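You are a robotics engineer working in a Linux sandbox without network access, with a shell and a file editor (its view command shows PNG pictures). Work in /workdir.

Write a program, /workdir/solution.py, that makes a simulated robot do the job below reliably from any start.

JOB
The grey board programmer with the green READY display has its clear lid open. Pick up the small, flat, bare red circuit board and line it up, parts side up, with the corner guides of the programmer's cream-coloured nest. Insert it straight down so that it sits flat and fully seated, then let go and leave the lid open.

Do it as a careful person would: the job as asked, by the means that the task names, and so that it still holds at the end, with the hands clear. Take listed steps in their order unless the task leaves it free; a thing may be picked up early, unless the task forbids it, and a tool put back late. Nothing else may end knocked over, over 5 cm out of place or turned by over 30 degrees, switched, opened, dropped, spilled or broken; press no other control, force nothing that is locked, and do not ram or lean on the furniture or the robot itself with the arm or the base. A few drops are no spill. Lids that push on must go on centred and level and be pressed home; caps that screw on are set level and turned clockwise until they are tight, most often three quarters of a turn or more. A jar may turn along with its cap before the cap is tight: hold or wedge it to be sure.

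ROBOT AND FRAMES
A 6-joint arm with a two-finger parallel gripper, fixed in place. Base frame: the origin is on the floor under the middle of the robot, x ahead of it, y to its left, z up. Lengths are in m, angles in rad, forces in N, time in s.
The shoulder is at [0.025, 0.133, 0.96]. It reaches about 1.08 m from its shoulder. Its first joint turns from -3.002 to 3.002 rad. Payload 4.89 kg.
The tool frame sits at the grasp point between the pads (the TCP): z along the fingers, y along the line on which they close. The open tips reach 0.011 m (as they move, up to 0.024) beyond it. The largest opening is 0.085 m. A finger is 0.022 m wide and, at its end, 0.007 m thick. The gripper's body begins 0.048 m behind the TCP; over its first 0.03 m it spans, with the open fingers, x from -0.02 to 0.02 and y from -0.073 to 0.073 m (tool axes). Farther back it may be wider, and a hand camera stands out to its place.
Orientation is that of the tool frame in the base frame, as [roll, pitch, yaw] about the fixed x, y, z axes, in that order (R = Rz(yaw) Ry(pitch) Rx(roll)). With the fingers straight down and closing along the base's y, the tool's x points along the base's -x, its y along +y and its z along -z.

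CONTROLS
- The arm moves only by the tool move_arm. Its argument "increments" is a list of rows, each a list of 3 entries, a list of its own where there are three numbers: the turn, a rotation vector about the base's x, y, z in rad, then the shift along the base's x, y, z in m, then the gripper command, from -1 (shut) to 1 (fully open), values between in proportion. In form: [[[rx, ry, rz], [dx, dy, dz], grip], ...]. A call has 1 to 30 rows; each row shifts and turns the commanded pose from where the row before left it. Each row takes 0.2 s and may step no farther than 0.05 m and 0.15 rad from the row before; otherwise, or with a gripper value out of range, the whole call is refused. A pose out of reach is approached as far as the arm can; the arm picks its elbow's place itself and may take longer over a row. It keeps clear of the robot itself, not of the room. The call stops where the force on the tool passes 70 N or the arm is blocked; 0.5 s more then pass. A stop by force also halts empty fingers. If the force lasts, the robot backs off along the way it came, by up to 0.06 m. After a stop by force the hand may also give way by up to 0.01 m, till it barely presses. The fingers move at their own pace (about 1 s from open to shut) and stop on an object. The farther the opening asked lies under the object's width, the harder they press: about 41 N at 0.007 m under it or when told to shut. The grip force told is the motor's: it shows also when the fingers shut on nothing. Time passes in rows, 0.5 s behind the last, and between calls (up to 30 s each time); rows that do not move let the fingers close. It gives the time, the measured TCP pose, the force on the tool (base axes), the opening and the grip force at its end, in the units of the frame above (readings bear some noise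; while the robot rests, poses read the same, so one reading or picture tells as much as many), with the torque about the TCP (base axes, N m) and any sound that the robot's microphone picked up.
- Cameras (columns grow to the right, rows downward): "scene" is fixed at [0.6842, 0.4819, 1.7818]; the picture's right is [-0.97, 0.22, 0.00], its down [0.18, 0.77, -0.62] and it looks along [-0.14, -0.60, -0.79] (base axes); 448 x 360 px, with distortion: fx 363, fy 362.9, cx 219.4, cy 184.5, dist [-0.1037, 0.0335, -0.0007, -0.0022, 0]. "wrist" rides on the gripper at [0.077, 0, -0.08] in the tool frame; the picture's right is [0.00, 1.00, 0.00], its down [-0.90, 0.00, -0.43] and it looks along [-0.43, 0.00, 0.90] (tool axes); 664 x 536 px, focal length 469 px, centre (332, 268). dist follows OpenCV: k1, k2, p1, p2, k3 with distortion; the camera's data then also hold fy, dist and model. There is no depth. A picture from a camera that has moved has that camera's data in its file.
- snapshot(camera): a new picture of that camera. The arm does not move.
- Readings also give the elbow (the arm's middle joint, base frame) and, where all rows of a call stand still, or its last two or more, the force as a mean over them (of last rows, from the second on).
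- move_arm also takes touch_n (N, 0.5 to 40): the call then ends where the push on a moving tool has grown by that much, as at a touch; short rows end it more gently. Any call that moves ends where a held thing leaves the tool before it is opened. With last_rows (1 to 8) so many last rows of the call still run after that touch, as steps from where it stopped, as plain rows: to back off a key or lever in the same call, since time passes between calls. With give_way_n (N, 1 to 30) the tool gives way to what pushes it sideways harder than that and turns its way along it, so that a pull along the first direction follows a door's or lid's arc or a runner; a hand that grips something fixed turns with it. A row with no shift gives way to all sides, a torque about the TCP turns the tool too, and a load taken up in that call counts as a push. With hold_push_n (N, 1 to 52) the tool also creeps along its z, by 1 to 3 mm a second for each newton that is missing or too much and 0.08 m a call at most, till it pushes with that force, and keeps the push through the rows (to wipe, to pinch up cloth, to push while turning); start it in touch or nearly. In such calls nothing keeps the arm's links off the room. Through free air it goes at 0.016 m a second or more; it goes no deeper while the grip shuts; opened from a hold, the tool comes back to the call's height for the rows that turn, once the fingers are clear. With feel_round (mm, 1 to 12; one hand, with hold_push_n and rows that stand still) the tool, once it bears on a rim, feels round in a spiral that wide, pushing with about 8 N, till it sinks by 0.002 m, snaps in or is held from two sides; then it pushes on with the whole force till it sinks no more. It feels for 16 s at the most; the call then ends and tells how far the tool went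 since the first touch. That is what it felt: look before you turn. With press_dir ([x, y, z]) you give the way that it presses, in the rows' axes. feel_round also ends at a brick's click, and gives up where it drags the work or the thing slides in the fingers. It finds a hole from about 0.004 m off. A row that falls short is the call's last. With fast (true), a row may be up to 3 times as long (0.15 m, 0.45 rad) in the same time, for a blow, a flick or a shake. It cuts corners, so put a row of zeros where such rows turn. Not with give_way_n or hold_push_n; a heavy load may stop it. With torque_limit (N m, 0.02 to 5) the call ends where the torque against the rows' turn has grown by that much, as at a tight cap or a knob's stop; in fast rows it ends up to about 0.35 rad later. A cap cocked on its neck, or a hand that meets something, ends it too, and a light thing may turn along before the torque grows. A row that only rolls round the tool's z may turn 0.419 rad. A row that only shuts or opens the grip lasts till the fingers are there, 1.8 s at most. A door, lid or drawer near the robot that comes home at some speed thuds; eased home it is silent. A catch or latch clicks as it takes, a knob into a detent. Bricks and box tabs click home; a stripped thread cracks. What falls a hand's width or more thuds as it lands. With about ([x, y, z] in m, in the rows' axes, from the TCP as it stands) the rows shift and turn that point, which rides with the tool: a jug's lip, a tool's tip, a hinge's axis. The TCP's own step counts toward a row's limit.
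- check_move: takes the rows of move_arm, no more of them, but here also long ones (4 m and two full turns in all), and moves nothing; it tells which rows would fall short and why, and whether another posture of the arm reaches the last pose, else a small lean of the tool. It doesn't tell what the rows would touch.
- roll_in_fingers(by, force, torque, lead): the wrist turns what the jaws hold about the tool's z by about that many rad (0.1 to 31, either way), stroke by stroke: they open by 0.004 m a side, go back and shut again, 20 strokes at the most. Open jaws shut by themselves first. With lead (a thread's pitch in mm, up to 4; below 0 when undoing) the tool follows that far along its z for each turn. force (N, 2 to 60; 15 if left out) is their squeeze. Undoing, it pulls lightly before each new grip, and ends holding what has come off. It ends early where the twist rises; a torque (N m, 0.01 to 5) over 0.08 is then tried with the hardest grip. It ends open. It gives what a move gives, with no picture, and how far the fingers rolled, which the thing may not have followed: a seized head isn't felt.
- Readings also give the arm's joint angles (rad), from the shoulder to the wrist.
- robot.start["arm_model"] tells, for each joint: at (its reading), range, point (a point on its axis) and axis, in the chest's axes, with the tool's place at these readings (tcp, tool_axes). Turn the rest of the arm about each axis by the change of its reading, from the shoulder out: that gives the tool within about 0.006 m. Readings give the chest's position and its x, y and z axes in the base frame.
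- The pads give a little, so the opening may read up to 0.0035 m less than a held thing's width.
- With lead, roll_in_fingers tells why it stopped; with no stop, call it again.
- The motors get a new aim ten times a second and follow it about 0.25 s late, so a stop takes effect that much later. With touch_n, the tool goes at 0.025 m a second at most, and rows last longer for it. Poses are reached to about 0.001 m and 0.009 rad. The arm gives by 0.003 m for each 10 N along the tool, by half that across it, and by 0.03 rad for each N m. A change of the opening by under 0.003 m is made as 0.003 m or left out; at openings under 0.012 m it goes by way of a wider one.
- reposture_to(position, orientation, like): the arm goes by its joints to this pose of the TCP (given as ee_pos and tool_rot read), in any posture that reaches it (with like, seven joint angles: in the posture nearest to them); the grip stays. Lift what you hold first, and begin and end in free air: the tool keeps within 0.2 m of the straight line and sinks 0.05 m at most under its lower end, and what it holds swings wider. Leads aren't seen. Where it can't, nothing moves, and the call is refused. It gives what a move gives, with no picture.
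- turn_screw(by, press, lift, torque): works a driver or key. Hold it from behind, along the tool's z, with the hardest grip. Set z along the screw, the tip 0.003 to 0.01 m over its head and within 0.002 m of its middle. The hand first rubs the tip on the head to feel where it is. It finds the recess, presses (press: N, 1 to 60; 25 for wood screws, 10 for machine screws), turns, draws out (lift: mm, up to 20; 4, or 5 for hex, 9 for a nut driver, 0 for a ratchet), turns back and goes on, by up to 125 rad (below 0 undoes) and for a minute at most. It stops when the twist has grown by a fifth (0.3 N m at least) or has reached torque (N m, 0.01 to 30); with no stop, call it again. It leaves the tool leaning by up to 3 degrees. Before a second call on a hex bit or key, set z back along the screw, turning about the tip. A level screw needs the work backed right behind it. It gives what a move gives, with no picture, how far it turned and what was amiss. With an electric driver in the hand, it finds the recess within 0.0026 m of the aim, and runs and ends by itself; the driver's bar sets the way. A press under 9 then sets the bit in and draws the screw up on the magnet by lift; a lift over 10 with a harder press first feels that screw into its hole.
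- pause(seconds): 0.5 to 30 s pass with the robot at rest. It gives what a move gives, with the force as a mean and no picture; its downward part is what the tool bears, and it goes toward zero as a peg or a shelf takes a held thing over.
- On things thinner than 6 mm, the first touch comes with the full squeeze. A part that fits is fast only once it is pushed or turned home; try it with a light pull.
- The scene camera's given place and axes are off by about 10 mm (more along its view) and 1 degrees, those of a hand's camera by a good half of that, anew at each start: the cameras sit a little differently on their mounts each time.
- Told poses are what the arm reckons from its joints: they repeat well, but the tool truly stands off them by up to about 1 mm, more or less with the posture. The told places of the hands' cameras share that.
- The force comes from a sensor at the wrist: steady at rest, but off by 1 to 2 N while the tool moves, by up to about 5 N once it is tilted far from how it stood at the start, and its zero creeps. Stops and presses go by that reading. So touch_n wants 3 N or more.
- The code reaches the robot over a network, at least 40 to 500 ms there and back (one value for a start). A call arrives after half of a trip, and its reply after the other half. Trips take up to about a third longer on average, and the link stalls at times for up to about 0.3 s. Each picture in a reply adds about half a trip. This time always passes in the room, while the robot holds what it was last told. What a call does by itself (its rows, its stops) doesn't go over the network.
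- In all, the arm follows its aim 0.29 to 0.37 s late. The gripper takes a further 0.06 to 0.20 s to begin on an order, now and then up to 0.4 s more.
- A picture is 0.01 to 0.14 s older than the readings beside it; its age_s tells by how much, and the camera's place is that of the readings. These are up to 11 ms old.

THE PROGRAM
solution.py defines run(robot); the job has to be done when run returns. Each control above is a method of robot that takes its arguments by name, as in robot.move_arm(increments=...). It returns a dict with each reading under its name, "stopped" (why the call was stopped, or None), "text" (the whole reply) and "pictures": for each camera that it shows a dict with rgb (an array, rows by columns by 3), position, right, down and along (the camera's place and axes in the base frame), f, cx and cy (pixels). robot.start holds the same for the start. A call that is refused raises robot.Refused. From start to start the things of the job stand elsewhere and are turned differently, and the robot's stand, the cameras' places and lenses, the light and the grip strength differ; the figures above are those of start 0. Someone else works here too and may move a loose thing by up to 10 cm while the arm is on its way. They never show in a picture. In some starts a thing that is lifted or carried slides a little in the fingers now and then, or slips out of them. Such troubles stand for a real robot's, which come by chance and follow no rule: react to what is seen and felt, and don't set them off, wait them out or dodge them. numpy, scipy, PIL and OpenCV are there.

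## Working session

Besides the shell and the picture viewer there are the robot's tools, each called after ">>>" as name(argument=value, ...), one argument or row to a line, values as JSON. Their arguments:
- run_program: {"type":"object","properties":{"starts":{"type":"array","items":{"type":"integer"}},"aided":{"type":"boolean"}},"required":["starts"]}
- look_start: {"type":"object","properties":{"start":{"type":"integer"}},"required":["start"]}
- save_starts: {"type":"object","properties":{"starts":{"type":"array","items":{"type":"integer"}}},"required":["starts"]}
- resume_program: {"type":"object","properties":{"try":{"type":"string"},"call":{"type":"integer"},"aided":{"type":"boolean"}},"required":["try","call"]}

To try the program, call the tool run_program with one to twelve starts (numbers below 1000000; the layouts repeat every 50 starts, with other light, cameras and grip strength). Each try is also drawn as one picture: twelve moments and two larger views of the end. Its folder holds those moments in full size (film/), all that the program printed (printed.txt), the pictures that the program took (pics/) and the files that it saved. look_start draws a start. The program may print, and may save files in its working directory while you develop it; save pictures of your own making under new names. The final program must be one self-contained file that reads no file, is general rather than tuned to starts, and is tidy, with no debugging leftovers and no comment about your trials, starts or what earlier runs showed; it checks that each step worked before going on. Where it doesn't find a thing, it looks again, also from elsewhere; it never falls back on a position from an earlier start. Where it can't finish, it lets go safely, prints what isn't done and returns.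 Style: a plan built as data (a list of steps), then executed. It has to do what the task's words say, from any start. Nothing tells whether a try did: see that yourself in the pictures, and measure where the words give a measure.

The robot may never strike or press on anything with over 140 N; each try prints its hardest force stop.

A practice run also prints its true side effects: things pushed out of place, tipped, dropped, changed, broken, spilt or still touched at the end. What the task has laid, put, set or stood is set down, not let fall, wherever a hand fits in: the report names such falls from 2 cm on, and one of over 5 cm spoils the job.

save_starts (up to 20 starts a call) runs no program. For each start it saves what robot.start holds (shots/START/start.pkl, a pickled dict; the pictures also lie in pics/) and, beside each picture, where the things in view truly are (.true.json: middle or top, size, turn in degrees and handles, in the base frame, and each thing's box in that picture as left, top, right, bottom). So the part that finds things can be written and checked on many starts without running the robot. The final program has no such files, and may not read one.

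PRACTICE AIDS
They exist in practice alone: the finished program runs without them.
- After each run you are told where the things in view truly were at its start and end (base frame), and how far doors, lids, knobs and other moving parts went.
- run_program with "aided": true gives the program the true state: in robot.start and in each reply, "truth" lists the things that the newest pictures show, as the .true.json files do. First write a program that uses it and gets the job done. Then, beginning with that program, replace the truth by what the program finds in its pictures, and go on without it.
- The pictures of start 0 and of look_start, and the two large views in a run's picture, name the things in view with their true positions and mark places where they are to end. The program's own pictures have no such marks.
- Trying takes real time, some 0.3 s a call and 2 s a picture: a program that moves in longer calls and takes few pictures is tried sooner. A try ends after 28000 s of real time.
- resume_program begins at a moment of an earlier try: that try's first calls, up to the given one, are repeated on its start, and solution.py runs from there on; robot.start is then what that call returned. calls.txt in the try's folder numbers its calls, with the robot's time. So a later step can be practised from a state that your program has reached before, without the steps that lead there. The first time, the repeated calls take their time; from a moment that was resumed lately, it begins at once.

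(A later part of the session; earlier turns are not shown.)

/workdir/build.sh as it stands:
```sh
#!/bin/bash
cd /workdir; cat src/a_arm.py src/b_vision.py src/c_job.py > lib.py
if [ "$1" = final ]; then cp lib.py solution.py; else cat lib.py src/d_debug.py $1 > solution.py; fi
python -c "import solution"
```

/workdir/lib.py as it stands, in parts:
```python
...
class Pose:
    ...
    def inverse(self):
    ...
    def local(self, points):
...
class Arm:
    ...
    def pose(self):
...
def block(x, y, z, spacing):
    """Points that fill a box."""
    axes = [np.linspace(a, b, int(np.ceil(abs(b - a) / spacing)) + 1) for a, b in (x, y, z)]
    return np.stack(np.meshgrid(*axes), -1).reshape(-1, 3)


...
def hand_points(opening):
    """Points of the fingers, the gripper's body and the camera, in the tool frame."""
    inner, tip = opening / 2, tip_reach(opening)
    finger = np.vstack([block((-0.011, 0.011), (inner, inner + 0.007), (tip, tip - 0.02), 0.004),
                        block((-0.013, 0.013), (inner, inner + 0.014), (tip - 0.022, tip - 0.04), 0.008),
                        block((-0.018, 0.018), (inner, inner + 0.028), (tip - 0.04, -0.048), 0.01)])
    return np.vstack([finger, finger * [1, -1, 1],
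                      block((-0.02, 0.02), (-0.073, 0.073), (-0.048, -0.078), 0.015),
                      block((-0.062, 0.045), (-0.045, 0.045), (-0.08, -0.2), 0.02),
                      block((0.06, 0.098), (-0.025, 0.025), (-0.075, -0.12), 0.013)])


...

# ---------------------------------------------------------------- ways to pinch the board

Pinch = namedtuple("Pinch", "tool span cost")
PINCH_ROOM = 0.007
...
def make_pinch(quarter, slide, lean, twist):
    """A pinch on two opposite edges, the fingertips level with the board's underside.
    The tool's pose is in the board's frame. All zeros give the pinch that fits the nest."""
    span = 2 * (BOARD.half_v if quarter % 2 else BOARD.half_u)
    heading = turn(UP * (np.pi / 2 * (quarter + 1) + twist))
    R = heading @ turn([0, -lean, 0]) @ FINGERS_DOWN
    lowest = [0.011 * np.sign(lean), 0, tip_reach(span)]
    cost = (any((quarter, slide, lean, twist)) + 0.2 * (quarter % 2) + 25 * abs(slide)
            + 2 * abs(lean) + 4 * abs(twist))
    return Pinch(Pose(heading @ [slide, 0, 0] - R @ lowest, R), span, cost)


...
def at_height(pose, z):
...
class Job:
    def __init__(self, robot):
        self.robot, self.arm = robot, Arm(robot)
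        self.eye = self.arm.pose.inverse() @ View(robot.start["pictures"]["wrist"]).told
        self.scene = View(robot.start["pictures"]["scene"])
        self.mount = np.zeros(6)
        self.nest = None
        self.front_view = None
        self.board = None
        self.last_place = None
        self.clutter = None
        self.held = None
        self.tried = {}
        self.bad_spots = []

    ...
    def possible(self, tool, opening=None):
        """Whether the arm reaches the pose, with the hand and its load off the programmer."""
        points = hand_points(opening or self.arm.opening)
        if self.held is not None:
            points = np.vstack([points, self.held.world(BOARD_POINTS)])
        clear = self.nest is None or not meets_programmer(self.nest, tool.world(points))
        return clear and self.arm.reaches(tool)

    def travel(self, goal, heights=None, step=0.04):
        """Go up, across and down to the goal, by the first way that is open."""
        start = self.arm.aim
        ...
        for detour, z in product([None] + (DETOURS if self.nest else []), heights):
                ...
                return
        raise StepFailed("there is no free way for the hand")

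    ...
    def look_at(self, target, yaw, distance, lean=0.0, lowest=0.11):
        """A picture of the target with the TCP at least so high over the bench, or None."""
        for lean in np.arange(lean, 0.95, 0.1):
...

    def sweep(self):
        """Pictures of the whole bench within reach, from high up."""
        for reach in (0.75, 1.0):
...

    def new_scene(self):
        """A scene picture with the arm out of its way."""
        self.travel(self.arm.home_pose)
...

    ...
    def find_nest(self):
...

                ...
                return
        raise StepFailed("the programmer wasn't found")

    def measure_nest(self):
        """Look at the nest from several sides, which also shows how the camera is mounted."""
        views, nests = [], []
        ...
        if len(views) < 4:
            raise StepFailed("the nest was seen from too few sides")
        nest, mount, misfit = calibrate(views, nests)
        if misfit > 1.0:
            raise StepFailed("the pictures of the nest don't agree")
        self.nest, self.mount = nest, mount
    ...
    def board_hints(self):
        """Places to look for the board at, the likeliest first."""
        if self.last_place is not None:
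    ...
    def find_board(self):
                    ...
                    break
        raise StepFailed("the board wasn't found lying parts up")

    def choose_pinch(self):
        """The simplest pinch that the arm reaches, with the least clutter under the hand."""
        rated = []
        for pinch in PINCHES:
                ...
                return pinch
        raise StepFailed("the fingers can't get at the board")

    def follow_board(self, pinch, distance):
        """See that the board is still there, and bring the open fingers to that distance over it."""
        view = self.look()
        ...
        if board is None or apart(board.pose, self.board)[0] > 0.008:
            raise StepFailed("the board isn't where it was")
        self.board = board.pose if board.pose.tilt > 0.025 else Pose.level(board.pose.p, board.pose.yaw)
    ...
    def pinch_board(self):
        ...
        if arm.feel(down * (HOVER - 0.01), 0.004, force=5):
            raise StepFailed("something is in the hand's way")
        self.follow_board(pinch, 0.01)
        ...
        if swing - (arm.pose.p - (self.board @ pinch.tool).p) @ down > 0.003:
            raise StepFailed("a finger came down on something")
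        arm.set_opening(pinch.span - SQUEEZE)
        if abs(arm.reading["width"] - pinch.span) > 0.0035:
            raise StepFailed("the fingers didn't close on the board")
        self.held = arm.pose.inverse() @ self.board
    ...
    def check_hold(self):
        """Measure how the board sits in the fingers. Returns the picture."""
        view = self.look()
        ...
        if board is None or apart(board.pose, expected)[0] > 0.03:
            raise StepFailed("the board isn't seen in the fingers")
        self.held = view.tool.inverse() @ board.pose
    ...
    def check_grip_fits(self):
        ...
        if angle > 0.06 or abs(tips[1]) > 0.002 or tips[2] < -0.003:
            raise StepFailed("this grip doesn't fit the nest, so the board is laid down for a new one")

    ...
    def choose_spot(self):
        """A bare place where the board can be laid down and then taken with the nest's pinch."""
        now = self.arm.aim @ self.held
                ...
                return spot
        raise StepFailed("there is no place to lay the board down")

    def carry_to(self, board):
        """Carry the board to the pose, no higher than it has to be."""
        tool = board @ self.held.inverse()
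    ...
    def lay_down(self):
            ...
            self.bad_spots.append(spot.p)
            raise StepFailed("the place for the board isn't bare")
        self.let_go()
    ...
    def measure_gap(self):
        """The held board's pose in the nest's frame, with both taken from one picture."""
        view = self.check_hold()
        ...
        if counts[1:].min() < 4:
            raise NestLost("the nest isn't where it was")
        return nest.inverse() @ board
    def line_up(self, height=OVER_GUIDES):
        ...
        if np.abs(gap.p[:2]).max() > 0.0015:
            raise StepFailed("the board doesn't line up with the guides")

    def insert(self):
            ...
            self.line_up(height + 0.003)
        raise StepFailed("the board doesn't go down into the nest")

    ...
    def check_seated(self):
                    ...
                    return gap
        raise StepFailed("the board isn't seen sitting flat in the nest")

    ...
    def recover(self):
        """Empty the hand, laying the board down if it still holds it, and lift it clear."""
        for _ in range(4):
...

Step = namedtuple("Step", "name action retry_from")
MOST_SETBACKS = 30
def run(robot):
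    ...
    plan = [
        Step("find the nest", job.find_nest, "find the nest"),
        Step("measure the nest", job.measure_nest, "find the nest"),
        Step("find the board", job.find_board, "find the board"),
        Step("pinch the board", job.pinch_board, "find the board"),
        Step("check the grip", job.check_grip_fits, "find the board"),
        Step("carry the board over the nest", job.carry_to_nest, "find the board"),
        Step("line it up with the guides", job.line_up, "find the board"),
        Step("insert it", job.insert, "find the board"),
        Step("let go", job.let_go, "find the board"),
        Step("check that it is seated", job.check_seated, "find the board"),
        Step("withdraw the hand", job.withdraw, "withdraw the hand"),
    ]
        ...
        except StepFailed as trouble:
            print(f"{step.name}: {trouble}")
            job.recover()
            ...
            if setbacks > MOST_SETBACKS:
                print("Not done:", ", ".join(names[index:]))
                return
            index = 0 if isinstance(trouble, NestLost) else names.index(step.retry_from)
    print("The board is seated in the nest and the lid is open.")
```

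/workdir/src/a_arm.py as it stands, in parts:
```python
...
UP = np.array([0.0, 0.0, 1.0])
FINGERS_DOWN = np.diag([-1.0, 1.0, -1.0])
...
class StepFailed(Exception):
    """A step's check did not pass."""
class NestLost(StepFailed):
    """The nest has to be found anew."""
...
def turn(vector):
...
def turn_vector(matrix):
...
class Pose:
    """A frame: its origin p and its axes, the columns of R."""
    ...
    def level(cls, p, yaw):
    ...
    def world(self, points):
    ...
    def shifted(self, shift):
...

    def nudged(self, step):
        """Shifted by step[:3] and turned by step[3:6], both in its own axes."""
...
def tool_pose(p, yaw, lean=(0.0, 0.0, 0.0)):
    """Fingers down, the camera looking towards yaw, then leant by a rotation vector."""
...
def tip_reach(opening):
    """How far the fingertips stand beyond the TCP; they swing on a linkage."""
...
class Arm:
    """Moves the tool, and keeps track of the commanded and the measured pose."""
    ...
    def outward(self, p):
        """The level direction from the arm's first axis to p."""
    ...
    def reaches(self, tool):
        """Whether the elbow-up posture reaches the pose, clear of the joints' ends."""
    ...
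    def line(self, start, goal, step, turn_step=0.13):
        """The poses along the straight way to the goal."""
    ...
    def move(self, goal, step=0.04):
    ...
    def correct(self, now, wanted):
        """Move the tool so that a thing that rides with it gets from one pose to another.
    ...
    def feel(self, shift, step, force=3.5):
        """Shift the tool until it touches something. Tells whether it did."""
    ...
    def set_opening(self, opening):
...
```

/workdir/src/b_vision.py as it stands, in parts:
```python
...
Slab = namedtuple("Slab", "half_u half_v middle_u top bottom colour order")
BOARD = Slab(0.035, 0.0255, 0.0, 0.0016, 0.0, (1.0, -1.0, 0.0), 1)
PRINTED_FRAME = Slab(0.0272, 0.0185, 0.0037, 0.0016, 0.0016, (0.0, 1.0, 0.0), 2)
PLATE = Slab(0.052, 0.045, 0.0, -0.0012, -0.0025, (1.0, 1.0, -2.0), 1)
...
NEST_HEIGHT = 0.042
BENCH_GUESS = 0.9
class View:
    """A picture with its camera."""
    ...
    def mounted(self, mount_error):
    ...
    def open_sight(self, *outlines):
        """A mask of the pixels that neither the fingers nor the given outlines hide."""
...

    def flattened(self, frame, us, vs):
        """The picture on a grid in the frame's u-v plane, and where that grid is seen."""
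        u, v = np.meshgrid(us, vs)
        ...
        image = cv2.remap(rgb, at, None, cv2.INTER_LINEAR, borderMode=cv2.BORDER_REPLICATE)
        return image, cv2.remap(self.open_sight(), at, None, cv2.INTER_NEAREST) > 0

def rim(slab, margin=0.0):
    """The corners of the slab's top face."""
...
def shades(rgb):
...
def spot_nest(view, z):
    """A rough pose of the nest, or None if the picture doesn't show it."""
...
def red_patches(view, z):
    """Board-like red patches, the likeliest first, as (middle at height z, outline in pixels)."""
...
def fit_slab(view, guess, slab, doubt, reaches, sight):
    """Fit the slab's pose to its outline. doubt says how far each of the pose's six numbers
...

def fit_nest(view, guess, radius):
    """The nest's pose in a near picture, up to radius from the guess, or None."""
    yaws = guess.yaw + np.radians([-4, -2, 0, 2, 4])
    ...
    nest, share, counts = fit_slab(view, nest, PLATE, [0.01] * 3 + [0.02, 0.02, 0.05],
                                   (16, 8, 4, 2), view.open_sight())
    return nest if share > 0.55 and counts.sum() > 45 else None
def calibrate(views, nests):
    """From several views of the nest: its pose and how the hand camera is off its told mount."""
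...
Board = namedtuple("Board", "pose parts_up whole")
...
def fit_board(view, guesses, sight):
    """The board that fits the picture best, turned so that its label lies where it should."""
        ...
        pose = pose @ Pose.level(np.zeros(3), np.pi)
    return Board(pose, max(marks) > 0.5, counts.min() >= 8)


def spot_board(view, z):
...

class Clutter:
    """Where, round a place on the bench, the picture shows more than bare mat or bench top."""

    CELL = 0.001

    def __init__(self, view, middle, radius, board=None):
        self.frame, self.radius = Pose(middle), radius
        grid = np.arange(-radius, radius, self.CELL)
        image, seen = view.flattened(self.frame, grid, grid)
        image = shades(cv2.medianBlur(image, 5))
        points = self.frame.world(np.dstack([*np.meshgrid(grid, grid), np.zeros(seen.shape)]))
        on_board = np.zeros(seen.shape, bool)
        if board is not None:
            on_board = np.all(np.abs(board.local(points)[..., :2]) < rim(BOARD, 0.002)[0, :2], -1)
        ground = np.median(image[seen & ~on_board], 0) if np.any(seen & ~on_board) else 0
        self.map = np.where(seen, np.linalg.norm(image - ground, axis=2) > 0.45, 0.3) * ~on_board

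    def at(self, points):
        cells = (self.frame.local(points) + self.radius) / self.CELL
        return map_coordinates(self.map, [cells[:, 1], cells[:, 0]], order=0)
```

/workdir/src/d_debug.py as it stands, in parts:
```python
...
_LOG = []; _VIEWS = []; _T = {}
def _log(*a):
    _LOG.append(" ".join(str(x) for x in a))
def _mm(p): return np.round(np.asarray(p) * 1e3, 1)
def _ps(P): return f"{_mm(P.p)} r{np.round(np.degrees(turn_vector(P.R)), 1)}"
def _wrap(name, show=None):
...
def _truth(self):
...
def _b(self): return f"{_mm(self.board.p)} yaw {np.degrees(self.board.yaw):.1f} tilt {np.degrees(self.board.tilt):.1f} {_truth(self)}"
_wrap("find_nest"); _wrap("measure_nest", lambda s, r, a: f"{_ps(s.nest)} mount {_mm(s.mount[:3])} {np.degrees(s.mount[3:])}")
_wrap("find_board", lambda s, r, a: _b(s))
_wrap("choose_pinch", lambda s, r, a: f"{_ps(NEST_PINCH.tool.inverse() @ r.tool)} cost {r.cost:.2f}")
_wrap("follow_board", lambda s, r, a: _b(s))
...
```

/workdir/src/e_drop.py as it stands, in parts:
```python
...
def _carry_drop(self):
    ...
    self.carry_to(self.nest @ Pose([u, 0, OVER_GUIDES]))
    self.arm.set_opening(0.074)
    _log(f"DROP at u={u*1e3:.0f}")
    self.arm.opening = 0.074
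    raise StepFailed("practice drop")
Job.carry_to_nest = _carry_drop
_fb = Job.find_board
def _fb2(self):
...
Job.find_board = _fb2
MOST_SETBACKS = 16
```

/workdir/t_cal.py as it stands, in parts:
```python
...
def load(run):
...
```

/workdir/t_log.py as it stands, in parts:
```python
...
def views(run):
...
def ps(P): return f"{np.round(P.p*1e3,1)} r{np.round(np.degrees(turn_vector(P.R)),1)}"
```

View /workdir/pics/t.png

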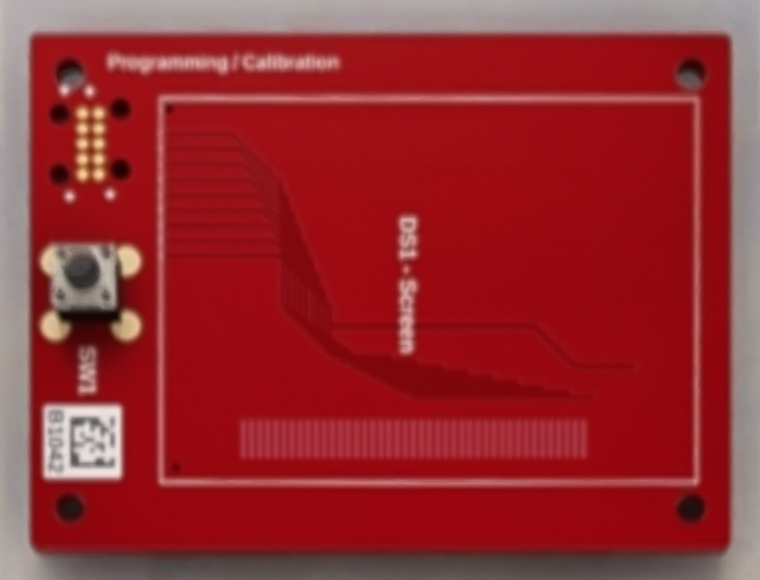

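```bash
cd /workdir && python - <<'EOF'
s=open('src/b_vision.py').read()
s=s.replace("Slab(0.0272, 0.0185, 0.0037,","Slab(0.0268, 0.0192, 0.0049,")
s=s.replace('''    return Board(pose, max(marks) > 0.5, counts.min() >= 8)
''','''    finer, _, on_frame = fit_slab(view, pose, PRINTED_FRAME, [0.002] * 3 + [0.04] * 3, (4, 2), sight)
    return Board(finer if on_frame.min() >= 7 else pose, max(marks) > 0.5, counts.min() >= 8)
''')
open('src/b_vision.py','w').write(s)
EOF
./build.sh; sed -i 's/for colour in (.*/for colour in ((1,-1,0),(.7,-1,0)):/' t_hold.py; python t_hold.py
cat > t_flat.py <<'EOF'
from t_log import *
runs=glob.glob('runs/012_*')+glob.glob('runs/013_*')
fs=lib.fit_slab; last={}
def spy(view,guess,slab,*a):
    r=fs(view,guess,slab,*a); last[slab.order]=r; return r
lib.fit_slab=spy
R={}
for run in runs:
    for e in views(run):
        k='far' if 'find_board cpu' in e['next'] else 'near' if 'follow_board cpu' in e['next'] else 'seat' if 'check_seated' in e['next'] else None
        if not k: continue
        v=e['make']()
        if k=='seat':
            n=fit_nest(v,e['nest'],.02); b=fit_board(v,[n],v.open_sight()); print('seat',ps(n.inverse()@last[1][0]),ps(n.inverse()@b.pose),last[2][2]); continue
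        b=spot_board(v,.903) if k=='far' else fit_board(v,[e['board']],v.open_sight())
        if b is None or b.pose.tilt>.05 or b.pose.p[2]>.92: continue
        z0=.903 if e['nest'].local(b.pose.p)[1]>-.1 and e['nest'].local(b.pose.p)[0]<-.15 else .9
        o=last[1][0]
        R.setdefault(k,[]).append([(o.p[2]-z0)*1e3,np.degrees(o.tilt),(b.pose.p[2]-z0)*1e3,np.degrees(b.pose.tilt),last[2][2].min()>=7])
np.set_printoptions(precision=2)
for k,r in R.items(): r=np.array(r); print(k,len(r),r.mean(0),r.std(0),np.percentile(r,95,axis=0))
EOF
python t_flat.py
```

```text
(1, -1, 0) 0 29 mean [-1.  0. -0. -0.  0. -0.] sd [2. 0. 0. 2. 1. 1.] max [5. 1. 1. 5. 2. 1.] first [-26. -26.  -6.  -6. -15.   1.]
(0.7, -1, 0) 0 29 mean [-1.  0. -0. -0.  0. -0.] sd [2. 0. 0. 2. 1. 1.] max [5. 1. 1. 5. 2. 1.] first [-26. -26.  -6.  -6. -15.   1.]
seat [-0.  -0.2  0.1] r[-0.  -0.1 -0. ] [-0.  -0.2  0.1] r[0. 0. 0.] [24 24 24 24]
seat [-0.2 -0.3  0.2] r[0.1 0.1 0. ] [-0.2 -0.4  0.2] r[-0.1  0.4  0.1] [24 24 24 24]
seat [-0.1  0.  -0.3] r[-0.1  0.3 -0.1] [-0.1 -0.1 -0.2] r[-0.2  0.1 -0.2] [24 24 24 24]
seat [-0.2 -0.2  0.1] r[ 0.1 -0.   0.2] [-0.2 -0.3  0.1] r[-0.1 -0.2  0.2] [24 24 24 24]
seat [-0.1 -0.1  0.1] r[-0.1  0.2 -0.2] [-0.1 -0.1  0.1] r[-0.2  0.2 -0.2] [24 24 24 24]
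seat [-0.2  0.2 -0.9] r[ 0.4 -0.1  0. ] [-0.2  0.1 -0.8] r[0.2 0.6 0. ] [24 24 24 24]
seat [ 0.1 -0.1 -0.3] r[ 0.2 -0.1  0.1] [ 0.1 -0.2 -0.2] r[0.6 0.1 0.1] [24 24 24 24]
far 74 [-0.73  0.7  -1.55  0.17  1.  ] [1.48 0.45 0.64 0.1  0.  ] [ 0.82  1.16 -0.25  0.36  1.  ]
near 83 [ 0.04  0.49 -0.04  0.3   0.98] [0.76 0.58 0.63 0.21 0.15] [1.21 1.12 1.27 0.63 1.  ]
```

```bash
cd /workdir && python - <<'EOF'
s=open('src/b_vision.py').read()
s=s.replace('''    def flattened(self, frame, us, vs):
        """The picture on a grid in the frame's u-v plane, and where that grid is seen."""''','''    def flattened(self, frame, us, vs, *outlines):
        """The picture on a grid in the frame's u-v plane, and where that grid is in open sight."""''')
s=s.replace("cv2.remap(self.open_sight(), at,","cv2.remap(self.open_sight(*outlines), at,")
a=s.index('class Clutter')
s=s[:a]+'''class Clutter:
    """Where, round a place on the bench, the picture shows more than bare mat or bench top.
    Things whose outlines are given don't count; what is out of sight counts a little."""

    CELL = 0.001

    def __init__(self, view, middle, radius, *outlines):
        self.frame, self.radius = Pose(middle), radius
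        grid = np.arange(-radius, radius, self.CELL)
        image, seen = view.flattened(self.frame, grid, grid)
        unknown = view.flattened(self.frame, grid, grid, *outlines)[1]
        image = shades(cv2.medianBlur(image, 5))
        ground = np.median(image[unknown], 0) if unknown.any() else 0
        self.map = np.where(seen, unknown & (np.linalg.norm(image - ground, axis=2) > 0.45), 0.3)

    def share(self, points):
        cells = (self.frame.local(points) + self.radius) / self.CELL
        return map_coordinates(self.map, [cells[:, 1], cells[:, 0]], order=0).sum() / max(len(points), 1)
'''
open('src/b_vision.py','w').write(s)
EOF
cat > src/c_job.py <<'EOF'


# ---------------------------------------------------------------- room for the hand

def block(x, y, z, spacing):
    """Points that fill a box."""
    axes = [np.linspace(a, b, int(np.ceil(abs(b - a) / spacing)) + 1) for a, b in (x, y, z)]
    return np.stack(np.meshgrid(*axes), -1).reshape(-1, 3)


@lru_cache(maxsize=None)
def hand_points(opening):
    """Points of the fingers, the gripper's body and the camera, in the tool frame."""
    inner, tip = opening / 2, tip_reach(opening)
    finger = np.vstack([block((-0.011, 0.011), (inner, inner + 0.007), (tip, tip - 0.02), 0.004),
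                        block((-0.013, 0.013), (inner, inner + 0.014), (tip - 0.022, tip - 0.04), 0.008),
                        block((-0.018, 0.018), (inner, inner + 0.028), (tip - 0.04, -0.048), 0.01)])
    return np.vstack([finger, finger * [1, -1, 1],
                      block((-0.02, 0.02), (-0.073, 0.073), (-0.048, -0.078), 0.015),
                      block((-0.062, 0.045), (-0.045, 0.045), (-0.08, -0.2), 0.02),
                      block((0.06, 0.098), (-0.025, 0.025), (-0.075, -0.12), 0.013)])


def box(u, v, z, frame=Pose(np.zeros(3))):
    low, high = np.sort([u, v, z]).T
    return (frame @ Pose((low + high) / 2)).inverse(), (high - low) / 2


BOARD_POINTS = block((-0.035, 0.035), (-0.0255, 0.0255), (0, 0), 0.005)
CASE_CORNERS = block((-0.063, 0.063), (-0.093, 0.069), (-NEST_HEIGHT, 0.0), 1.0)
LID = Pose([0, 0.058, 0.009], turn([-0.26, 0, 0]))
PROGRAMMER = {
    "case": [box((-0.061, 0.061), (-0.091, 0.067), (-0.05, -0.0045))],
    "plate": [box((-0.053, 0.053), (-0.046, 0.046), (-0.01, -0.002))],
    "guides": [box(u * np.array(us), v * np.array(vs), (0, 0.0075)) for u, v in product((-1, 1), repeat=2)
               for us, vs in (((0.036, 0.042), (0.014, 0.033)), ((0.023, 0.042), (0.027, 0.033)))],
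    "pegs": [box((u * 0.026, u * 0.036), (-0.045, -0.035), (0, 0.0125)) for u in (-1, 1)],
    "button": [box((0.03, 0.056), (-0.083, -0.057), (-0.01, 0.01))],
    "hinge": [box((-0.055, 0.055), (0.05, 0.07), (-0.01, 0.02))],
    "lid": [box((-0.057, 0.057), (-0.005, 0.02), (0, 0.122), LID),
            box((-0.04, 0.04), (-0.02, 0), (0.04, 0.075), LID)],
}


def meets_programmer(nest, points, margin=0.0):
    points = nest.local(points)
    points = points[np.all(np.abs(points) < 0.15, 1)]
    return any(np.all(np.abs(frame.world(points)) < half + margin, 1).any()
               for boxes in PROGRAMMER.values() for frame, half in boxes)


# ---------------------------------------------------------------- ways to pinch the board

Pinch = namedtuple("Pinch", "tool span cost")
PINCH_ROOM = 0.007
SQUEEZE = 0.008


def make_pinch(quarter, slide, lean, twist):
    """A pinch on two opposite edges, the fingertips level with the board's underside.
    The tool's pose is in the board's frame. All zeros give the pinch that fits the nest."""
    span = 2 * (BOARD.half_v if quarter % 2 else BOARD.half_u)
    heading = turn(UP * (np.pi / 2 * (quarter + 1) + twist))
    R = heading @ turn([0, -lean, 0]) @ FINGERS_DOWN
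    lowest = [0.011 * np.sign(lean), 0, tip_reach(span)]
    cost = (any((quarter, slide, lean, twist)) + 0.2 * (quarter % 2) + 25 * abs(slide)
            + 2 * abs(lean) + 4 * abs(twist))
    return Pinch(Pose(heading @ [slide, 0, 0] - R @ lowest, R), span, cost)


NEST_PINCH = make_pinch(0, 0, 0, 0)
PINCHES = [make_pinch(quarter, slide, lean, twist) for quarter in range(4)
           for slide in np.arange(-3, 4) * (0.008 if quarter % 2 else 0.006)
           for lean in np.arange(-6, 7) * 0.14
           for twist in ((0, -0.12, 0.12) if abs(lean) > 0.2 else (0,))]


def slope_across(board, pinch):
    """How steeply the board rises from one finger to the other."""
    return np.arcsin((board.R @ pinch.tool.R[:, 1])[2])


def pinch_pose(board, pinch, distance=0.0):
    """The tool's pose for the pinch, that far short of the board. On a board that is propped
    up a little the fingers stay nearly level, so that one of them gets down to the low edge."""
    slope = slope_across(board, pinch)
    excess = slope - np.clip(slope, -0.045, 0.045) if abs(slope) < 0.25 else 0.0
    levelled = Pose(-UP * abs(excess) * pinch.span / 2, turn(np.cross(UP, pinch.tool.R[:, 1]) * excess))
    return board @ levelled @ pinch.tool.shifted(UP * distance)


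# ---------------------------------------------------------------- the job

HOVER = 0.055
CARRY_HEIGHT = 0.049
OVER_GUIDES = 0.013
DETOURS = [(-0.17, -0.06), (-0.12, -0.18), (0.17, -0.18)]

# Looks at the nest: the point aimed at (u, v), turn, distance, lean and the TCP's least height.
SURVEY = [(0.07, 0, 0, 0.25, 0, 0.19),
          (0, 0, 0.9, 0.25, 0, 0.19),
          (0, 0, -0.9, 0.25, 0, 0.19),
          (0, 0, 0, 0.22, 0.4, 0.13),
          (0, 0, 0, 0.17, 0, 0.1),
          (-0.07, -0.08, 0, 0.32, 0, 0.19)]


class Job:
    def __init__(self, robot):
        self.robot, self.arm = robot, Arm(robot)
        self.eye = self.arm.pose.inverse() @ View(robot.start["pictures"]["wrist"]).told
        self.mount = np.zeros(6)
        self.scene = View(robot.start["pictures"]["scene"])
        self.nest = self.front_view = None
        self.board = self.last_place = self.clutter = None
        self.pinch = self.held = None
        self.failed_pinches = {}
        self.used_spots = {}

    @property
    def bench(self):
        return BENCH_GUESS if self.nest is None else self.nest.p[2] - NEST_HEIGHT

    # ------------------------------------------------------------ moving and looking

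    def possible(self, tool, margin=0.0, opening=None):
        """Whether the arm reaches the pose, with the hand and its load off the programmer."""
        points = hand_points(opening or self.arm.opening)
        if self.held is not None:
            points = np.vstack([hand_points(self.pinch.span), self.held.world(BOARD_POINTS)])
        clear = self.nest is None or not meets_programmer(self.nest, tool.world(points), margin)
        return clear and self.arm.reaches(tool)

    def find_way(self, goal, heights=None):
        """The corners of an open way up, across and down to the goal, or None."""
        heights = heights or [self.bench + height for height in (0.19, 0.14, 0.1, 0.06)]
        for detour, z in product([None] + (DETOURS if self.nest else []), heights):
            way = [pose.at_height(max(z, pose.p[2])) for pose in (self.arm.aim, goal)]
            if detour:
                way.insert(1, Pose(self.nest.world([*detour, 0]), goal.R).at_height(z))
            across = [pose for a, b in zip(way, way[1:]) for pose in self.arm.line(a, b, 0.012)]
            if (all(self.possible(pose, 0.003) for pose in way + across)
                    and all(self.possible(pose) for pose in self.arm.line(way[-1], goal, 0.015))):
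                return way + [goal]
        return None

    def travel(self, way, step=0.04):
        if way is None:
            raise StepFailed("there is no free way for the hand")
        for pose in way:
            if not pose.near(self.arm.aim, 0.001, 0.005):
                self.arm.move(pose, step)

    def look(self):
        picture = self.robot.snapshot(camera="wrist")["pictures"]["wrist"]
        tool = View(picture).told @ self.eye.inverse()
        return View(picture, tool, self.arm.reading["width"]).mounted(self.mount)

    def look_at(self, target, yaw, distance, lean=0.0, lowest=0.11):
        """A picture of the target with the TCP at least so high over the bench, or None."""
        for lean in np.arange(lean, 0.95, 0.1):
            tool = tool_pose(np.zeros(3), yaw, np.cross(self.arm.outward(target), UP) * lean)
            camera = tool @ self.eye
            gaze = camera.R[:, 2]
            back = max(distance, (self.bench + lowest + camera.p[2] - target[2]) / max(-gaze[2], 0.3))
            tool = tool.shifted(target - back * gaze - camera.p)
            way = gaze[2] < -0.3 and self.possible(tool, 0.003) and self.find_way(tool)
            if way:
                self.travel(way)
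                return self.look()
        return None

    def sweep(self):
        """Pictures of the whole bench within reach, from high up."""
        for reach, bearing in product((0.75, 1.0), (0, -0.45, -0.9, -1.35, 0.45, 0.9)):
            target = np.array([reach * np.cos(bearing), reach * np.sin(bearing), self.bench])
            view = self.look_at(target, bearing, 0.5, lowest=0.35)
            if view is not None:
                yield view

    def new_scene(self):
        """A scene picture with the arm out of its way."""
        self.withdraw()
        self.scene = View(self.robot.snapshot(camera="scene")["pictures"]["scene"])
        return self.scene

    def withdraw(self):
        self.travel(self.find_way(self.arm.home_pose))

    # ------------------------------------------------------------ the nest

    def nest_hints(self):
        """Rough poses of the nest, or None for a picture that doesn't show it."""
        z = BENCH_GUESS + NEST_HEIGHT
        yield self.nest or spot_nest(self.scene, z)
        yield spot_nest(self.new_scene(), z)
        yield from (spot_nest(view, z) for view in self.sweep())

    def find_nest(self):
        for rough in filter(None, self.nest_hints()):
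            view = self.look_at(rough.p, rough.yaw + np.pi / 2, 0.3, lowest=0.22)
            self.nest = view and fit_nest(view, rough, 0.07)
            if self.nest:
                return
        raise StepFailed("the programmer wasn't found")

    def measure_nest(self):
        """Look at the nest from several sides, which also shows how the camera is mounted."""
        views, nests = [], []
        for u, v, yaw, distance, lean, lowest in SURVEY:
            target = self.nest.world([u, v, 0])
            view = self.look_at(target, self.nest.yaw + np.pi / 2 + yaw, distance, lean, lowest)
            nest = view and fit_nest(view, self.nest, 0.03)
            self.front_view = view or self.front_view
            if nest:
                views.append(view)
                nests.append(nest)
        if len(views) < 4:
            raise StepFailed("the nest was seen from too few sides")
        nest, mount, misfit = calibrate(views, nests)
        if misfit > 1.0:
            raise StepFailed("the pictures of the nest don't agree")
        self.nest, self.mount = nest, mount
        self.front_view.mounted(mount)

    def follow_nest(self, view, board):
        """Keep up with the programmer if the picture shows that it has shifted."""
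        nest = fit_nest(view, self.nest, 0.03, board.world(rim(BOARD, 0.002)))
        if nest:
            ray = nest.p - view.camera.p
            place = view.camera.p + ray * (self.nest.p[2] - view.camera.p[2]) / ray[2]
            nest = Pose.level(place, nest.yaw)
            if not nest.near(self.nest, 0.0025, 0.025):
                self.nest = nest

    # ------------------------------------------------------------ picking the board up

    def board_hints(self):
        """Places to look for the board at, the likeliest first."""
        if self.last_place is not None:
            yield self.last_place
        else:
            yield from (place for place, _ in red_patches(self.scene, self.bench)[:1])
        yield from (place for place, _ in red_patches(self.new_scene(), self.bench)[:3])
        yield self.nest.p
        yield from (board.pose.p for board in (spot_board(view, self.bench) for view in self.sweep()) if board)

    def find_board(self):
        for target in self.board_hints():
            for turned in (0, 0, 0.8, -0.8):
                view = self.look_at(target, self.arm.bearing(target) + turned, 0.27)
                if view is None:
                    continue
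                board, patches = spot_board(view, target[2]), red_patches(view, target[2])
                if not patches:
                    break
                aimed_at, target = target, board.pose.p if board else patches[0][0]
                if board and board.whole and board.parts_up and np.linalg.norm(target - aimed_at) < 0.07:
                    self.board, self.last_place = board.pose, target
                    self.follow_nest(view, self.board)
                    self.clutter = Clutter(view, np.r_[target[:2], self.bench + 0.002], 0.11,
                                           self.board.world(rim(BOARD, 0.0025)), self.nest.world(CASE_CORNERS))
                    return
        raise StepFailed("the board wasn't found lying parts up")

    def choose_pinch(self):
        """The simplest pinch that the arm reaches, with the least clutter under the hand.
        Returns it with the way there."""
        lowest = self.board.world(BOARD_POINTS)[:, 2].min()
        board = self.board.shifted(UP * max(0.0, self.bench - lowest))
        rated = []
        for pinch in PINCHES:
            tool = pinch_pose(board, pinch)
            points = hand_points(pinch.span + PINCH_ROOM)
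            placed = tool.world(points)
            height = placed[:, 2] - self.bench
            if height.min() < -0.002 or height[points[:, 2] < -0.03].min() < 0.015:
                continue
            cost = (pinch.cost + 0.7 * tool.tilt + 3 * abs(slope_across(board, pinch))
                    + 4 * self.clutter.share(placed[height < 0.008])
                    + 2 * self.clutter.share(placed[height < 0.045])
                    + sum(blame for other, blame in self.failed_pinches.items() if other.near(tool, 0.007, 0.3)))
            rated.append((cost, pinch))
        for _, pinch in sorted(rated, key=lambda entry: entry[0]):
            opening = pinch.span + PINCH_ROOM
            if all(self.possible(pinch_pose(board, pinch, distance), 0.0005, opening)
                   for distance in (0.0, 0.005, 0.015, 0.03, HOVER)):
                self.arm.opening = opening
                way = self.find_way(pinch_pose(board, pinch, HOVER))
                if way:
                    return pinch, way
        raise StepFailed("the fingers can't get at the board")

    def follow_board(self, distance):
        """See that the board is still there, and bring the open fingers to that distance over it."""
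        view = self.look()
        board = fit_board(view, [self.board], view.open_sight())
        if board is None or not board.pose.near(self.board, 0.008, 0.2):
            raise StepFailed("the board isn't where it was")
        self.board = board.pose if board.pose.tilt > 0.015 else Pose.level(board.pose.p, board.pose.yaw)
        self.arm.correct(view.tool, pinch_pose(self.board, self.pinch, distance))

    def pinch_board(self):
        arm = self.arm
        self.pinch, way = self.choose_pinch()
        planned = pinch_pose(self.board, self.pinch)
        down = planned.p - pinch_pose(self.board, self.pinch, 1.0).p
        self.failed_pinches[planned] = 1.5
        self.travel(way)
        self.follow_board(HOVER)
        if arm.feel(down * (HOVER - 0.01), 0.004, force=5):
            raise StepFailed("something is in the hand's way")
        self.follow_board(0.01)
        swing = tip_reach(self.pinch.span) - tip_reach(arm.opening)
        if not arm.feel(down * (0.013 + swing), 0.001):
            arm.move(arm.aim.shifted(-down * (0.001 + swing)))
        if (arm.pose.p - pinch_pose(self.board, self.pinch).p) @ down < swing - 0.0025:
            raise StepFailed("a finger came down on something")
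        arm.set_opening(self.pinch.span - SQUEEZE)
        if not -0.002 < arm.reading["width"] - self.pinch.span < 0.003:
            raise StepFailed("the fingers didn't close on the board")
        self.held = arm.pose.inverse() @ self.board
        self.failed_pinches[planned] = 0.4
        arm.move(arm.aim.shifted(-down * 0.012), step=0.004)
        self.check_hold()
        self.failed_pinches.clear()

    def check_hold(self):
        """Measure how the board sits in the fingers. Returns the picture."""
        view = self.look()
        expected = view.tool @ self.held
        board = (fit_board(view, [expected], np.ones(view.rgb.shape[:2], np.uint8))
                 or spot_board(view, expected.p[2]))
        if board is None or not board.pose.near(expected, 0.03, 1.5):
            raise StepFailed("the board isn't seen in the fingers")
        self.held = view.tool.inverse() @ board.pose
        return view

    def check_grip_fits(self):
        """The fingers have to pass between the guides, and may hardly stand out under the board."""
        off = self.held @ NEST_PINCH.tool
        tips = self.held.local([0, 0, tip_reach(NEST_PINCH.span)])
        if not off.near(Pose(np.zeros(3)), 0.01, 0.06) or abs(tips[1]) > 0.002 or tips[2] < -0.0035:
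            raise StepFailed("this grip doesn't fit the nest, so the board is laid down for a new one")

    # ------------------------------------------------------------ laying it down for a new grip

    def choose_spot(self):
        """A bare place where the board can be laid down and then taken with the nest's pinch."""
        now = self.arm.aim @ self.held
        disc = block((-0.06, 0.06), (-0.06, 0.06), (0, 0), 0.003)
        disc = disc[np.linalg.norm(disc, axis=1) < 0.06]
        rated = []
        for u, v in product(np.arange(-0.2, 0.05, 0.025), np.arange(-0.2, 0.01, 0.025)):
            place = self.nest.world([u, v, -NEST_HEIGHT])
            if meets_programmer(self.nest, place + disc):
                continue
            cost = (20 * Clutter(self.front_view, place, 0.06).share(place + disc)
                    + np.linalg.norm(place - now.p) + np.hypot(u + 0.11, v)
                    + sum(blame for other, blame in self.used_spots.items()
                          if np.linalg.norm(place - other.p) < 0.04))
            rated += [(cost + 0.05 * abs(yaw), Pose.level(place, self.nest.yaw + yaw))
                      for yaw in np.arange(-5, 7) * np.pi / 6]
        for _, spot in sorted(rated, key=lambda entry: entry[0]):
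            tool = spot @ self.held.inverse()
            if (all(self.possible(tool.shifted(UP * rise), 0.005) for rise in (0, CARRY_HEIGHT))
                    and self.possible(spot @ NEST_PINCH.tool, 0.005)):
                return spot
        raise StepFailed("there is no place to lay the board down")

    def carry_to(self, board, step=0.02):
        """Carry the board to the pose, no higher than it has to be."""
        tool = board @ self.held.inverse()
        heights = [tool.p[2] + max(0.0, self.bench + height - board.p[2])
                   for height in (CARRY_HEIGHT, 0.06, 0.085, 0.2)]
        self.travel(self.find_way(tool, heights), step)

    def lay_down(self):
        spot = self.choose_spot()
        self.used_spots[spot] = 0.03
        self.carry_to(spot.shifted(UP * 0.02))
        touched = self.arm.feel(-UP * 0.026, 0.001)
        lowest = min(self.arm.pose.world(points)[:, 2].min()
                     for points in (hand_points(self.pinch.span), self.held.world(BOARD_POINTS)))
        if not touched or lowest > self.bench + 0.006:
            self.used_spots[spot] = 1.0
            raise StepFailed("the place for the board isn't bare")
        self.let_go()

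    # ------------------------------------------------------------ inserting it

    def carry_to_nest(self):
        now = self.nest.local((self.arm.aim @ self.held).p)
        if np.abs(now[:2]).max() > 0.07:
            self.carry_to(self.nest @ Pose([np.copysign(0.11, now[0]), 0, CARRY_HEIGHT - NEST_HEIGHT]))
            self.check_hold()
            self.check_grip_fits()
        self.carry_to(self.nest.shifted(UP * OVER_GUIDES), step=0.012)

    def measure_gap(self):
        """The held board's pose in the nest's frame, with both taken from one picture."""
        view = self.check_hold()
        board = view.tool @ self.held
        sight = view.open_sight(board.world(rim(BOARD, 0.002)))
        nest, _, counts = fit_slab(view, self.nest, PLATE, [0.003] * 3 + [0.003, 0.003, 0.02],
                                   (24, 12, 6, 3, 2), sight)
        if counts[1:].min() < 4:
            raise NestLost("the nest isn't where it was")
        return nest.inverse() @ board

    def line_up(self, height=OVER_GUIDES):
        for _ in range(5):
            gap = self.measure_gap()
            self.check_grip_fits()
            if np.abs(gap.p[:2]).max() < 0.0005 and abs(gap.yaw) < 0.01 and gap.tilt < 0.025:
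                return
            self.arm.correct(self.nest @ gap, self.nest.shifted(UP * height))
        if np.abs(gap.p[:2]).max() > 0.0015:
            raise StepFailed("the board doesn't line up with the guides")

    def insert(self):
        for _ in range(4):
            touched = self.arm.feel(-UP * (OVER_GUIDES + 0.005), 0.001)
            self.arm.move(self.arm.aim.shifted(-UP * 0.0015))
            gap = self.measure_gap()
            tips = (gap @ self.held.inverse()).world([0, 0, tip_reach(self.pinch.span)])
            if touched and min(gap.p[2], tips[2]) < 0.002:
                return
            self.arm.move(self.arm.aim.shifted(UP * 0.004))
            self.line_up(gap.p[2] + 0.003)
        raise StepFailed("the board doesn't go down into the nest")

    def let_go(self):
        """Open the fingers a little and draw them back from the board."""
        arm, way = self.arm, UP
        if self.held is not None:
            self.last_place = (arm.pose @ self.held).p
        elif self.board is not None:
            way = self.board.R[:, 2]
        self.held = None
        if self.pinch is not None and arm.opening < self.pinch.span:
            arm.set_opening(self.pinch.span + PINCH_ROOM)
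        rise = min(HOVER, self.bench + 0.12 - arm.aim.p[2])
        if rise > 0:
            arm.move(arm.aim.shifted(way * rise), step=0.01)

    def check_seated(self):
        for turned in (0, 0.4):
            view = self.look_at(self.nest.p, self.nest.yaw + np.pi / 2 + turned, 0.17, lowest=0.1)
            nest = view and fit_nest(view, self.nest, 0.02)
            board = nest and fit_board(view, [nest], view.open_sight())
            if board and board.parts_up:
                gap = nest.inverse() @ board.pose
                if np.abs(gap.p[:2]).max() < 0.0012 and gap.p[2] < 0.001 and abs(gap.yaw) < 0.03 and gap.tilt < 0.02:
                    return gap
        raise StepFailed("the board isn't seen sitting flat in the nest")

    def recover(self):
        """Empty the hand, laying the board down if it still holds it, and lift it clear."""
        for _ in range(4):
            holding = self.held is not None and self.arm.reading["width"] > self.pinch.span - SQUEEZE / 2
            try:
                return self.lay_down() if holding else self.let_go()
            except StepFailed as trouble:
                print(f"empty the hand: {trouble}")


Step = namedtuple("Step", "name action retry_from")
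MOST_SETBACKS = 30


def run(robot):
    job = Job(robot)
    plan = [
        Step("find the nest", job.find_nest, "find the nest"),
        Step("measure the nest", job.measure_nest, "find the nest"),
        Step("find the board", job.find_board, "find the board"),
        Step("pinch the board", job.pinch_board, "find the board"),
        Step("check the grip", job.check_grip_fits, "find the board"),
        Step("carry the board over the nest", job.carry_to_nest, "find the board"),
        Step("line it up with the guides", job.line_up, "find the board"),
        Step("insert it", job.insert, "find the board"),
        Step("let go", job.let_go, "find the board"),
        Step("check that it is seated", job.check_seated, "find the board"),
        Step("withdraw the hand", job.withdraw, "withdraw the hand"),
    ]
    names = [step.name for step in plan]
    index = setbacks = 0
    while index < len(plan):
        step = plan[index]
        try:
            step.action()
            index += 1
        except StepFailed as trouble:
            print(f"{step.name}: {trouble}")
            job.recover()
            setbacks += 1
            if setbacks > MOST_SETBACKS:
                print("Not done:", ", ".join(names[index:]))
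                return
            index = 0 if isinstance(trouble, NestLost) else names.index(step.retry_from)
    print("The board is seated in the nest and the lid is open.")
EOF
python - <<'EOF'
s=open('/workdir/src/a_arm.py').read()
s=s.replace('''    def nudged(self, step):''','''    def at_height(self, z):
        return self.shifted(UP * (z - self.p[2]))

    def near(self, other, distance, angle):
        return (np.linalg.norm(self.p - other.p) < distance
                and np.linalg.norm(turn_vector(self.R @ other.R.T)) < angle)

    def nudged(self, step):''')
open('/workdir/src/a_arm.py','w').write(s)
s=open('/workdir/src/b_vision.py').read()
s=s.replace('''def fit_nest(view, guess, radius):
    """The nest's pose in a near picture, up to radius from the guess, or None."""''','''def fit_nest(view, guess, radius, *outlines):
    """The nest's pose in a near picture, up to radius from the guess, or None.
    The outlines are those of things that hide a part of it."""''')
s=s.replace("(16, 8, 4, 2), view.open_sight())","(16, 8, 4, 2), view.open_sight(*outlines))")
open('/workdir/src/b_vision.py','w').write(s)
s=open('/workdir/src/d_debug.py').read()
s=s.replace('''f"{_ps(NEST_PINCH.tool.inverse() @ r.tool)} cost {r.cost:.2f}"''','''f"q/slide/lean {_PN[id(r[0])]} way {len(r[1])}"''')
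s=s.replace("def _log(*a):",'''_PN = {id(p): a for p, a in zip(PINCHES, [(q, round(sl * 1e3), round(float(l), 2), t) for q in range(4) for sl in np.arange(-3, 4) * (0.008 if q % 2 else 0.006) for l in np.arange(-6, 7) * 0.14 for t in ((0, -0.12, 0.12) if abs(l) > 0.2 else (0,))])}
def _log(*a):''')
s=s.replace('''_wrap("find_board", lambda s, r, a: _b(s))''','''_wrap("find_board", lambda s, r, a: f"{_ps(s.nest.inverse() @ s.board)} nest {_mm(s.nest.p[:2])} {_truth(s)}")''')
open('/workdir/src/d_debug.py','w').write(s)
s=open('/workdir/src/e_drop.py').read()
a=s.index("_fb = Job.find_board"); b=s.index("MOST_SET")
s=s[:a]+s[b:]
s=s.replace('''    self.arm.set_opening(0.074)''','''    self.arm.set_opening(0.074); self.arm.reading["width"] = 0.062''').replace("    self.arm.opening = 0.074\n","")
s=s.replace("MOST_SETBACKS = 16","MOST_SETBACKS = 22")
open('/workdir/src/e_drop.py','w').write(s)
EOF
./build.sh src/e_drop.py
cat > t_clutter.py <<'EOF'
from t_log import *
ims=[]
for run in sys.argv[1:]:
    E=list(views(run)); e=E[6]; v=e['make'](); v.mounted(pickle.load(open(run+'/views.pkl','rb'))[7]['mount']); n=E[7]['nest']
    c=n.world([-.09,-.11,-.042]); g=np.arange(-.16,.16,.001)
    im=v.flattened(Pose(c),g,g)[0]; C=Clutter(v,c,.16)
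    im[C.map>.5]=im[C.map>.5]*.6+[100,0,100]
    a=im
    e=[e for e in E if 'find_board cpu' in e['next']][0]; v=e['make'](); b=spot_board(v,.903); c=np.r_[b.pose.p[:2],.902]; g=np.arange(-.11,.11,.001)
    C=Clutter(v,c,.11,b.pose.world(rim(BOARD,.0025)),n.world(CASE_CORNERS)); im=v.flattened(Pose(c),g,g)[0]; im[C.map>.5]=im[C.map>.5]*.5+[127,0,127]
    ims.append(np.vstack([cv2.resize(a,(320,320)),cv2.resize(im,(320,320))]))
cv2.imwrite('pics/t.png',np.hstack(ims)[...,::-1].clip(0,255).astype(np.uint8))
EOF
python t_clutter.py runs/012_start{0,1,2,3,22} runs/013_start9
```

```text
(no output)
```

View /workdir/pics/t.png

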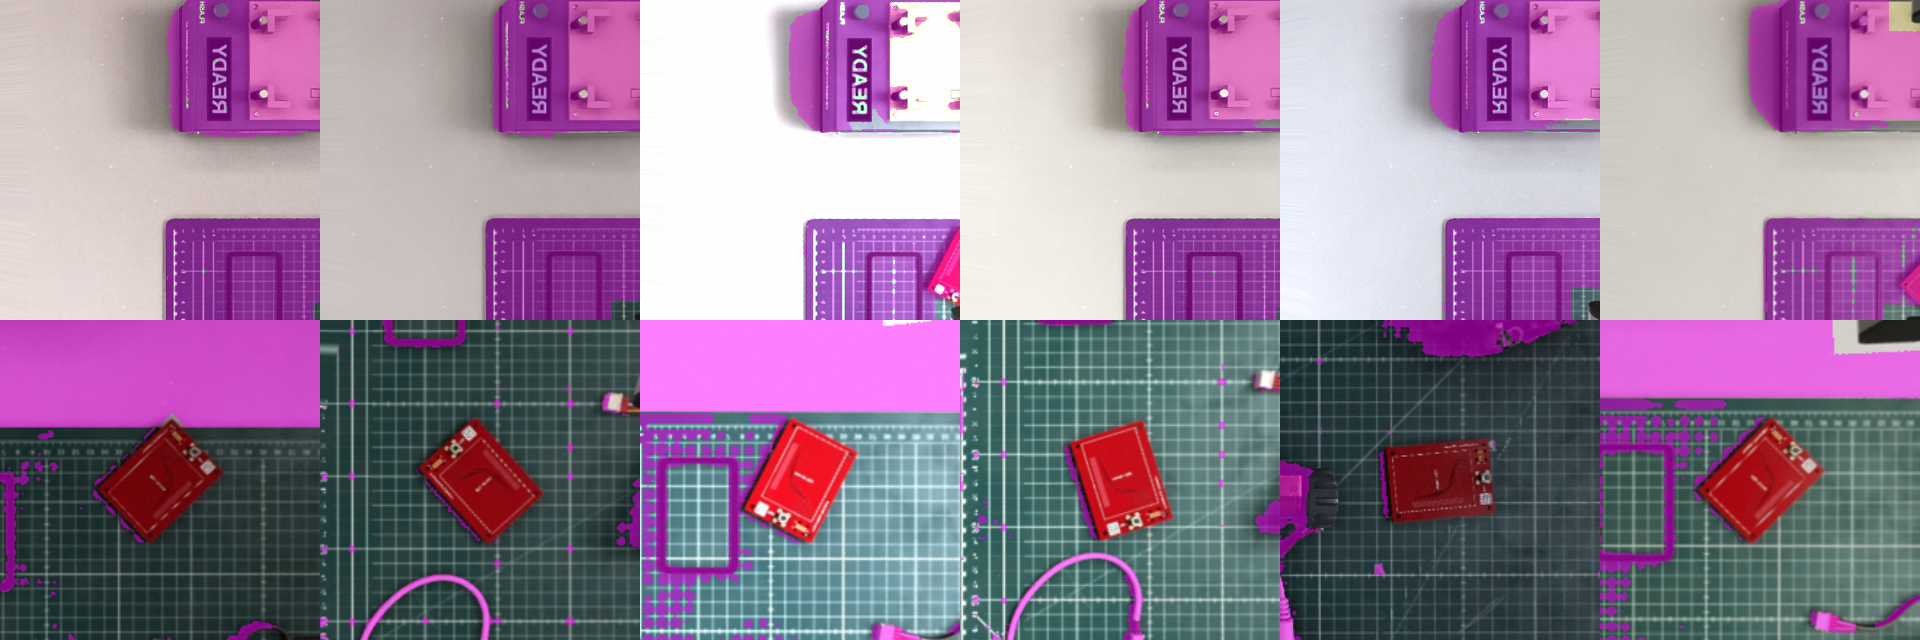

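```bash
cd /workdir && python - <<'EOF'
s=open('src/b_vision.py').read()
s=s.replace('''        ground = np.median(image[unknown], 0) if unknown.any() else 0
        self.map = np.where(seen, unknown & (np.linalg.norm(image - ground, axis=2) > 0.45), 0.3)
''','''        image -= np.median(image[unknown], 0) if unknown.any() else 0
        bright = ((image[..., 0] > 0.4) | ~unknown).astype(np.uint8)
        bench_beside_mat = cv2.morphologyEx(bright, cv2.MORPH_OPEN, np.ones((25, 25), np.uint8)) > 0
        self.map = np.where(seen, unknown & ~bench_beside_mat & (np.linalg.norm(image, axis=2) > 0.55), 0.3)
''')
open('src/b_vision.py','w').write(s)
EOF
sed -i 's/rim(BOARD, 0.0025)/rim(BOARD, 0.004)/' src/c_job.py; ./build.sh src/e_drop.py
```

```text
(no output)
```

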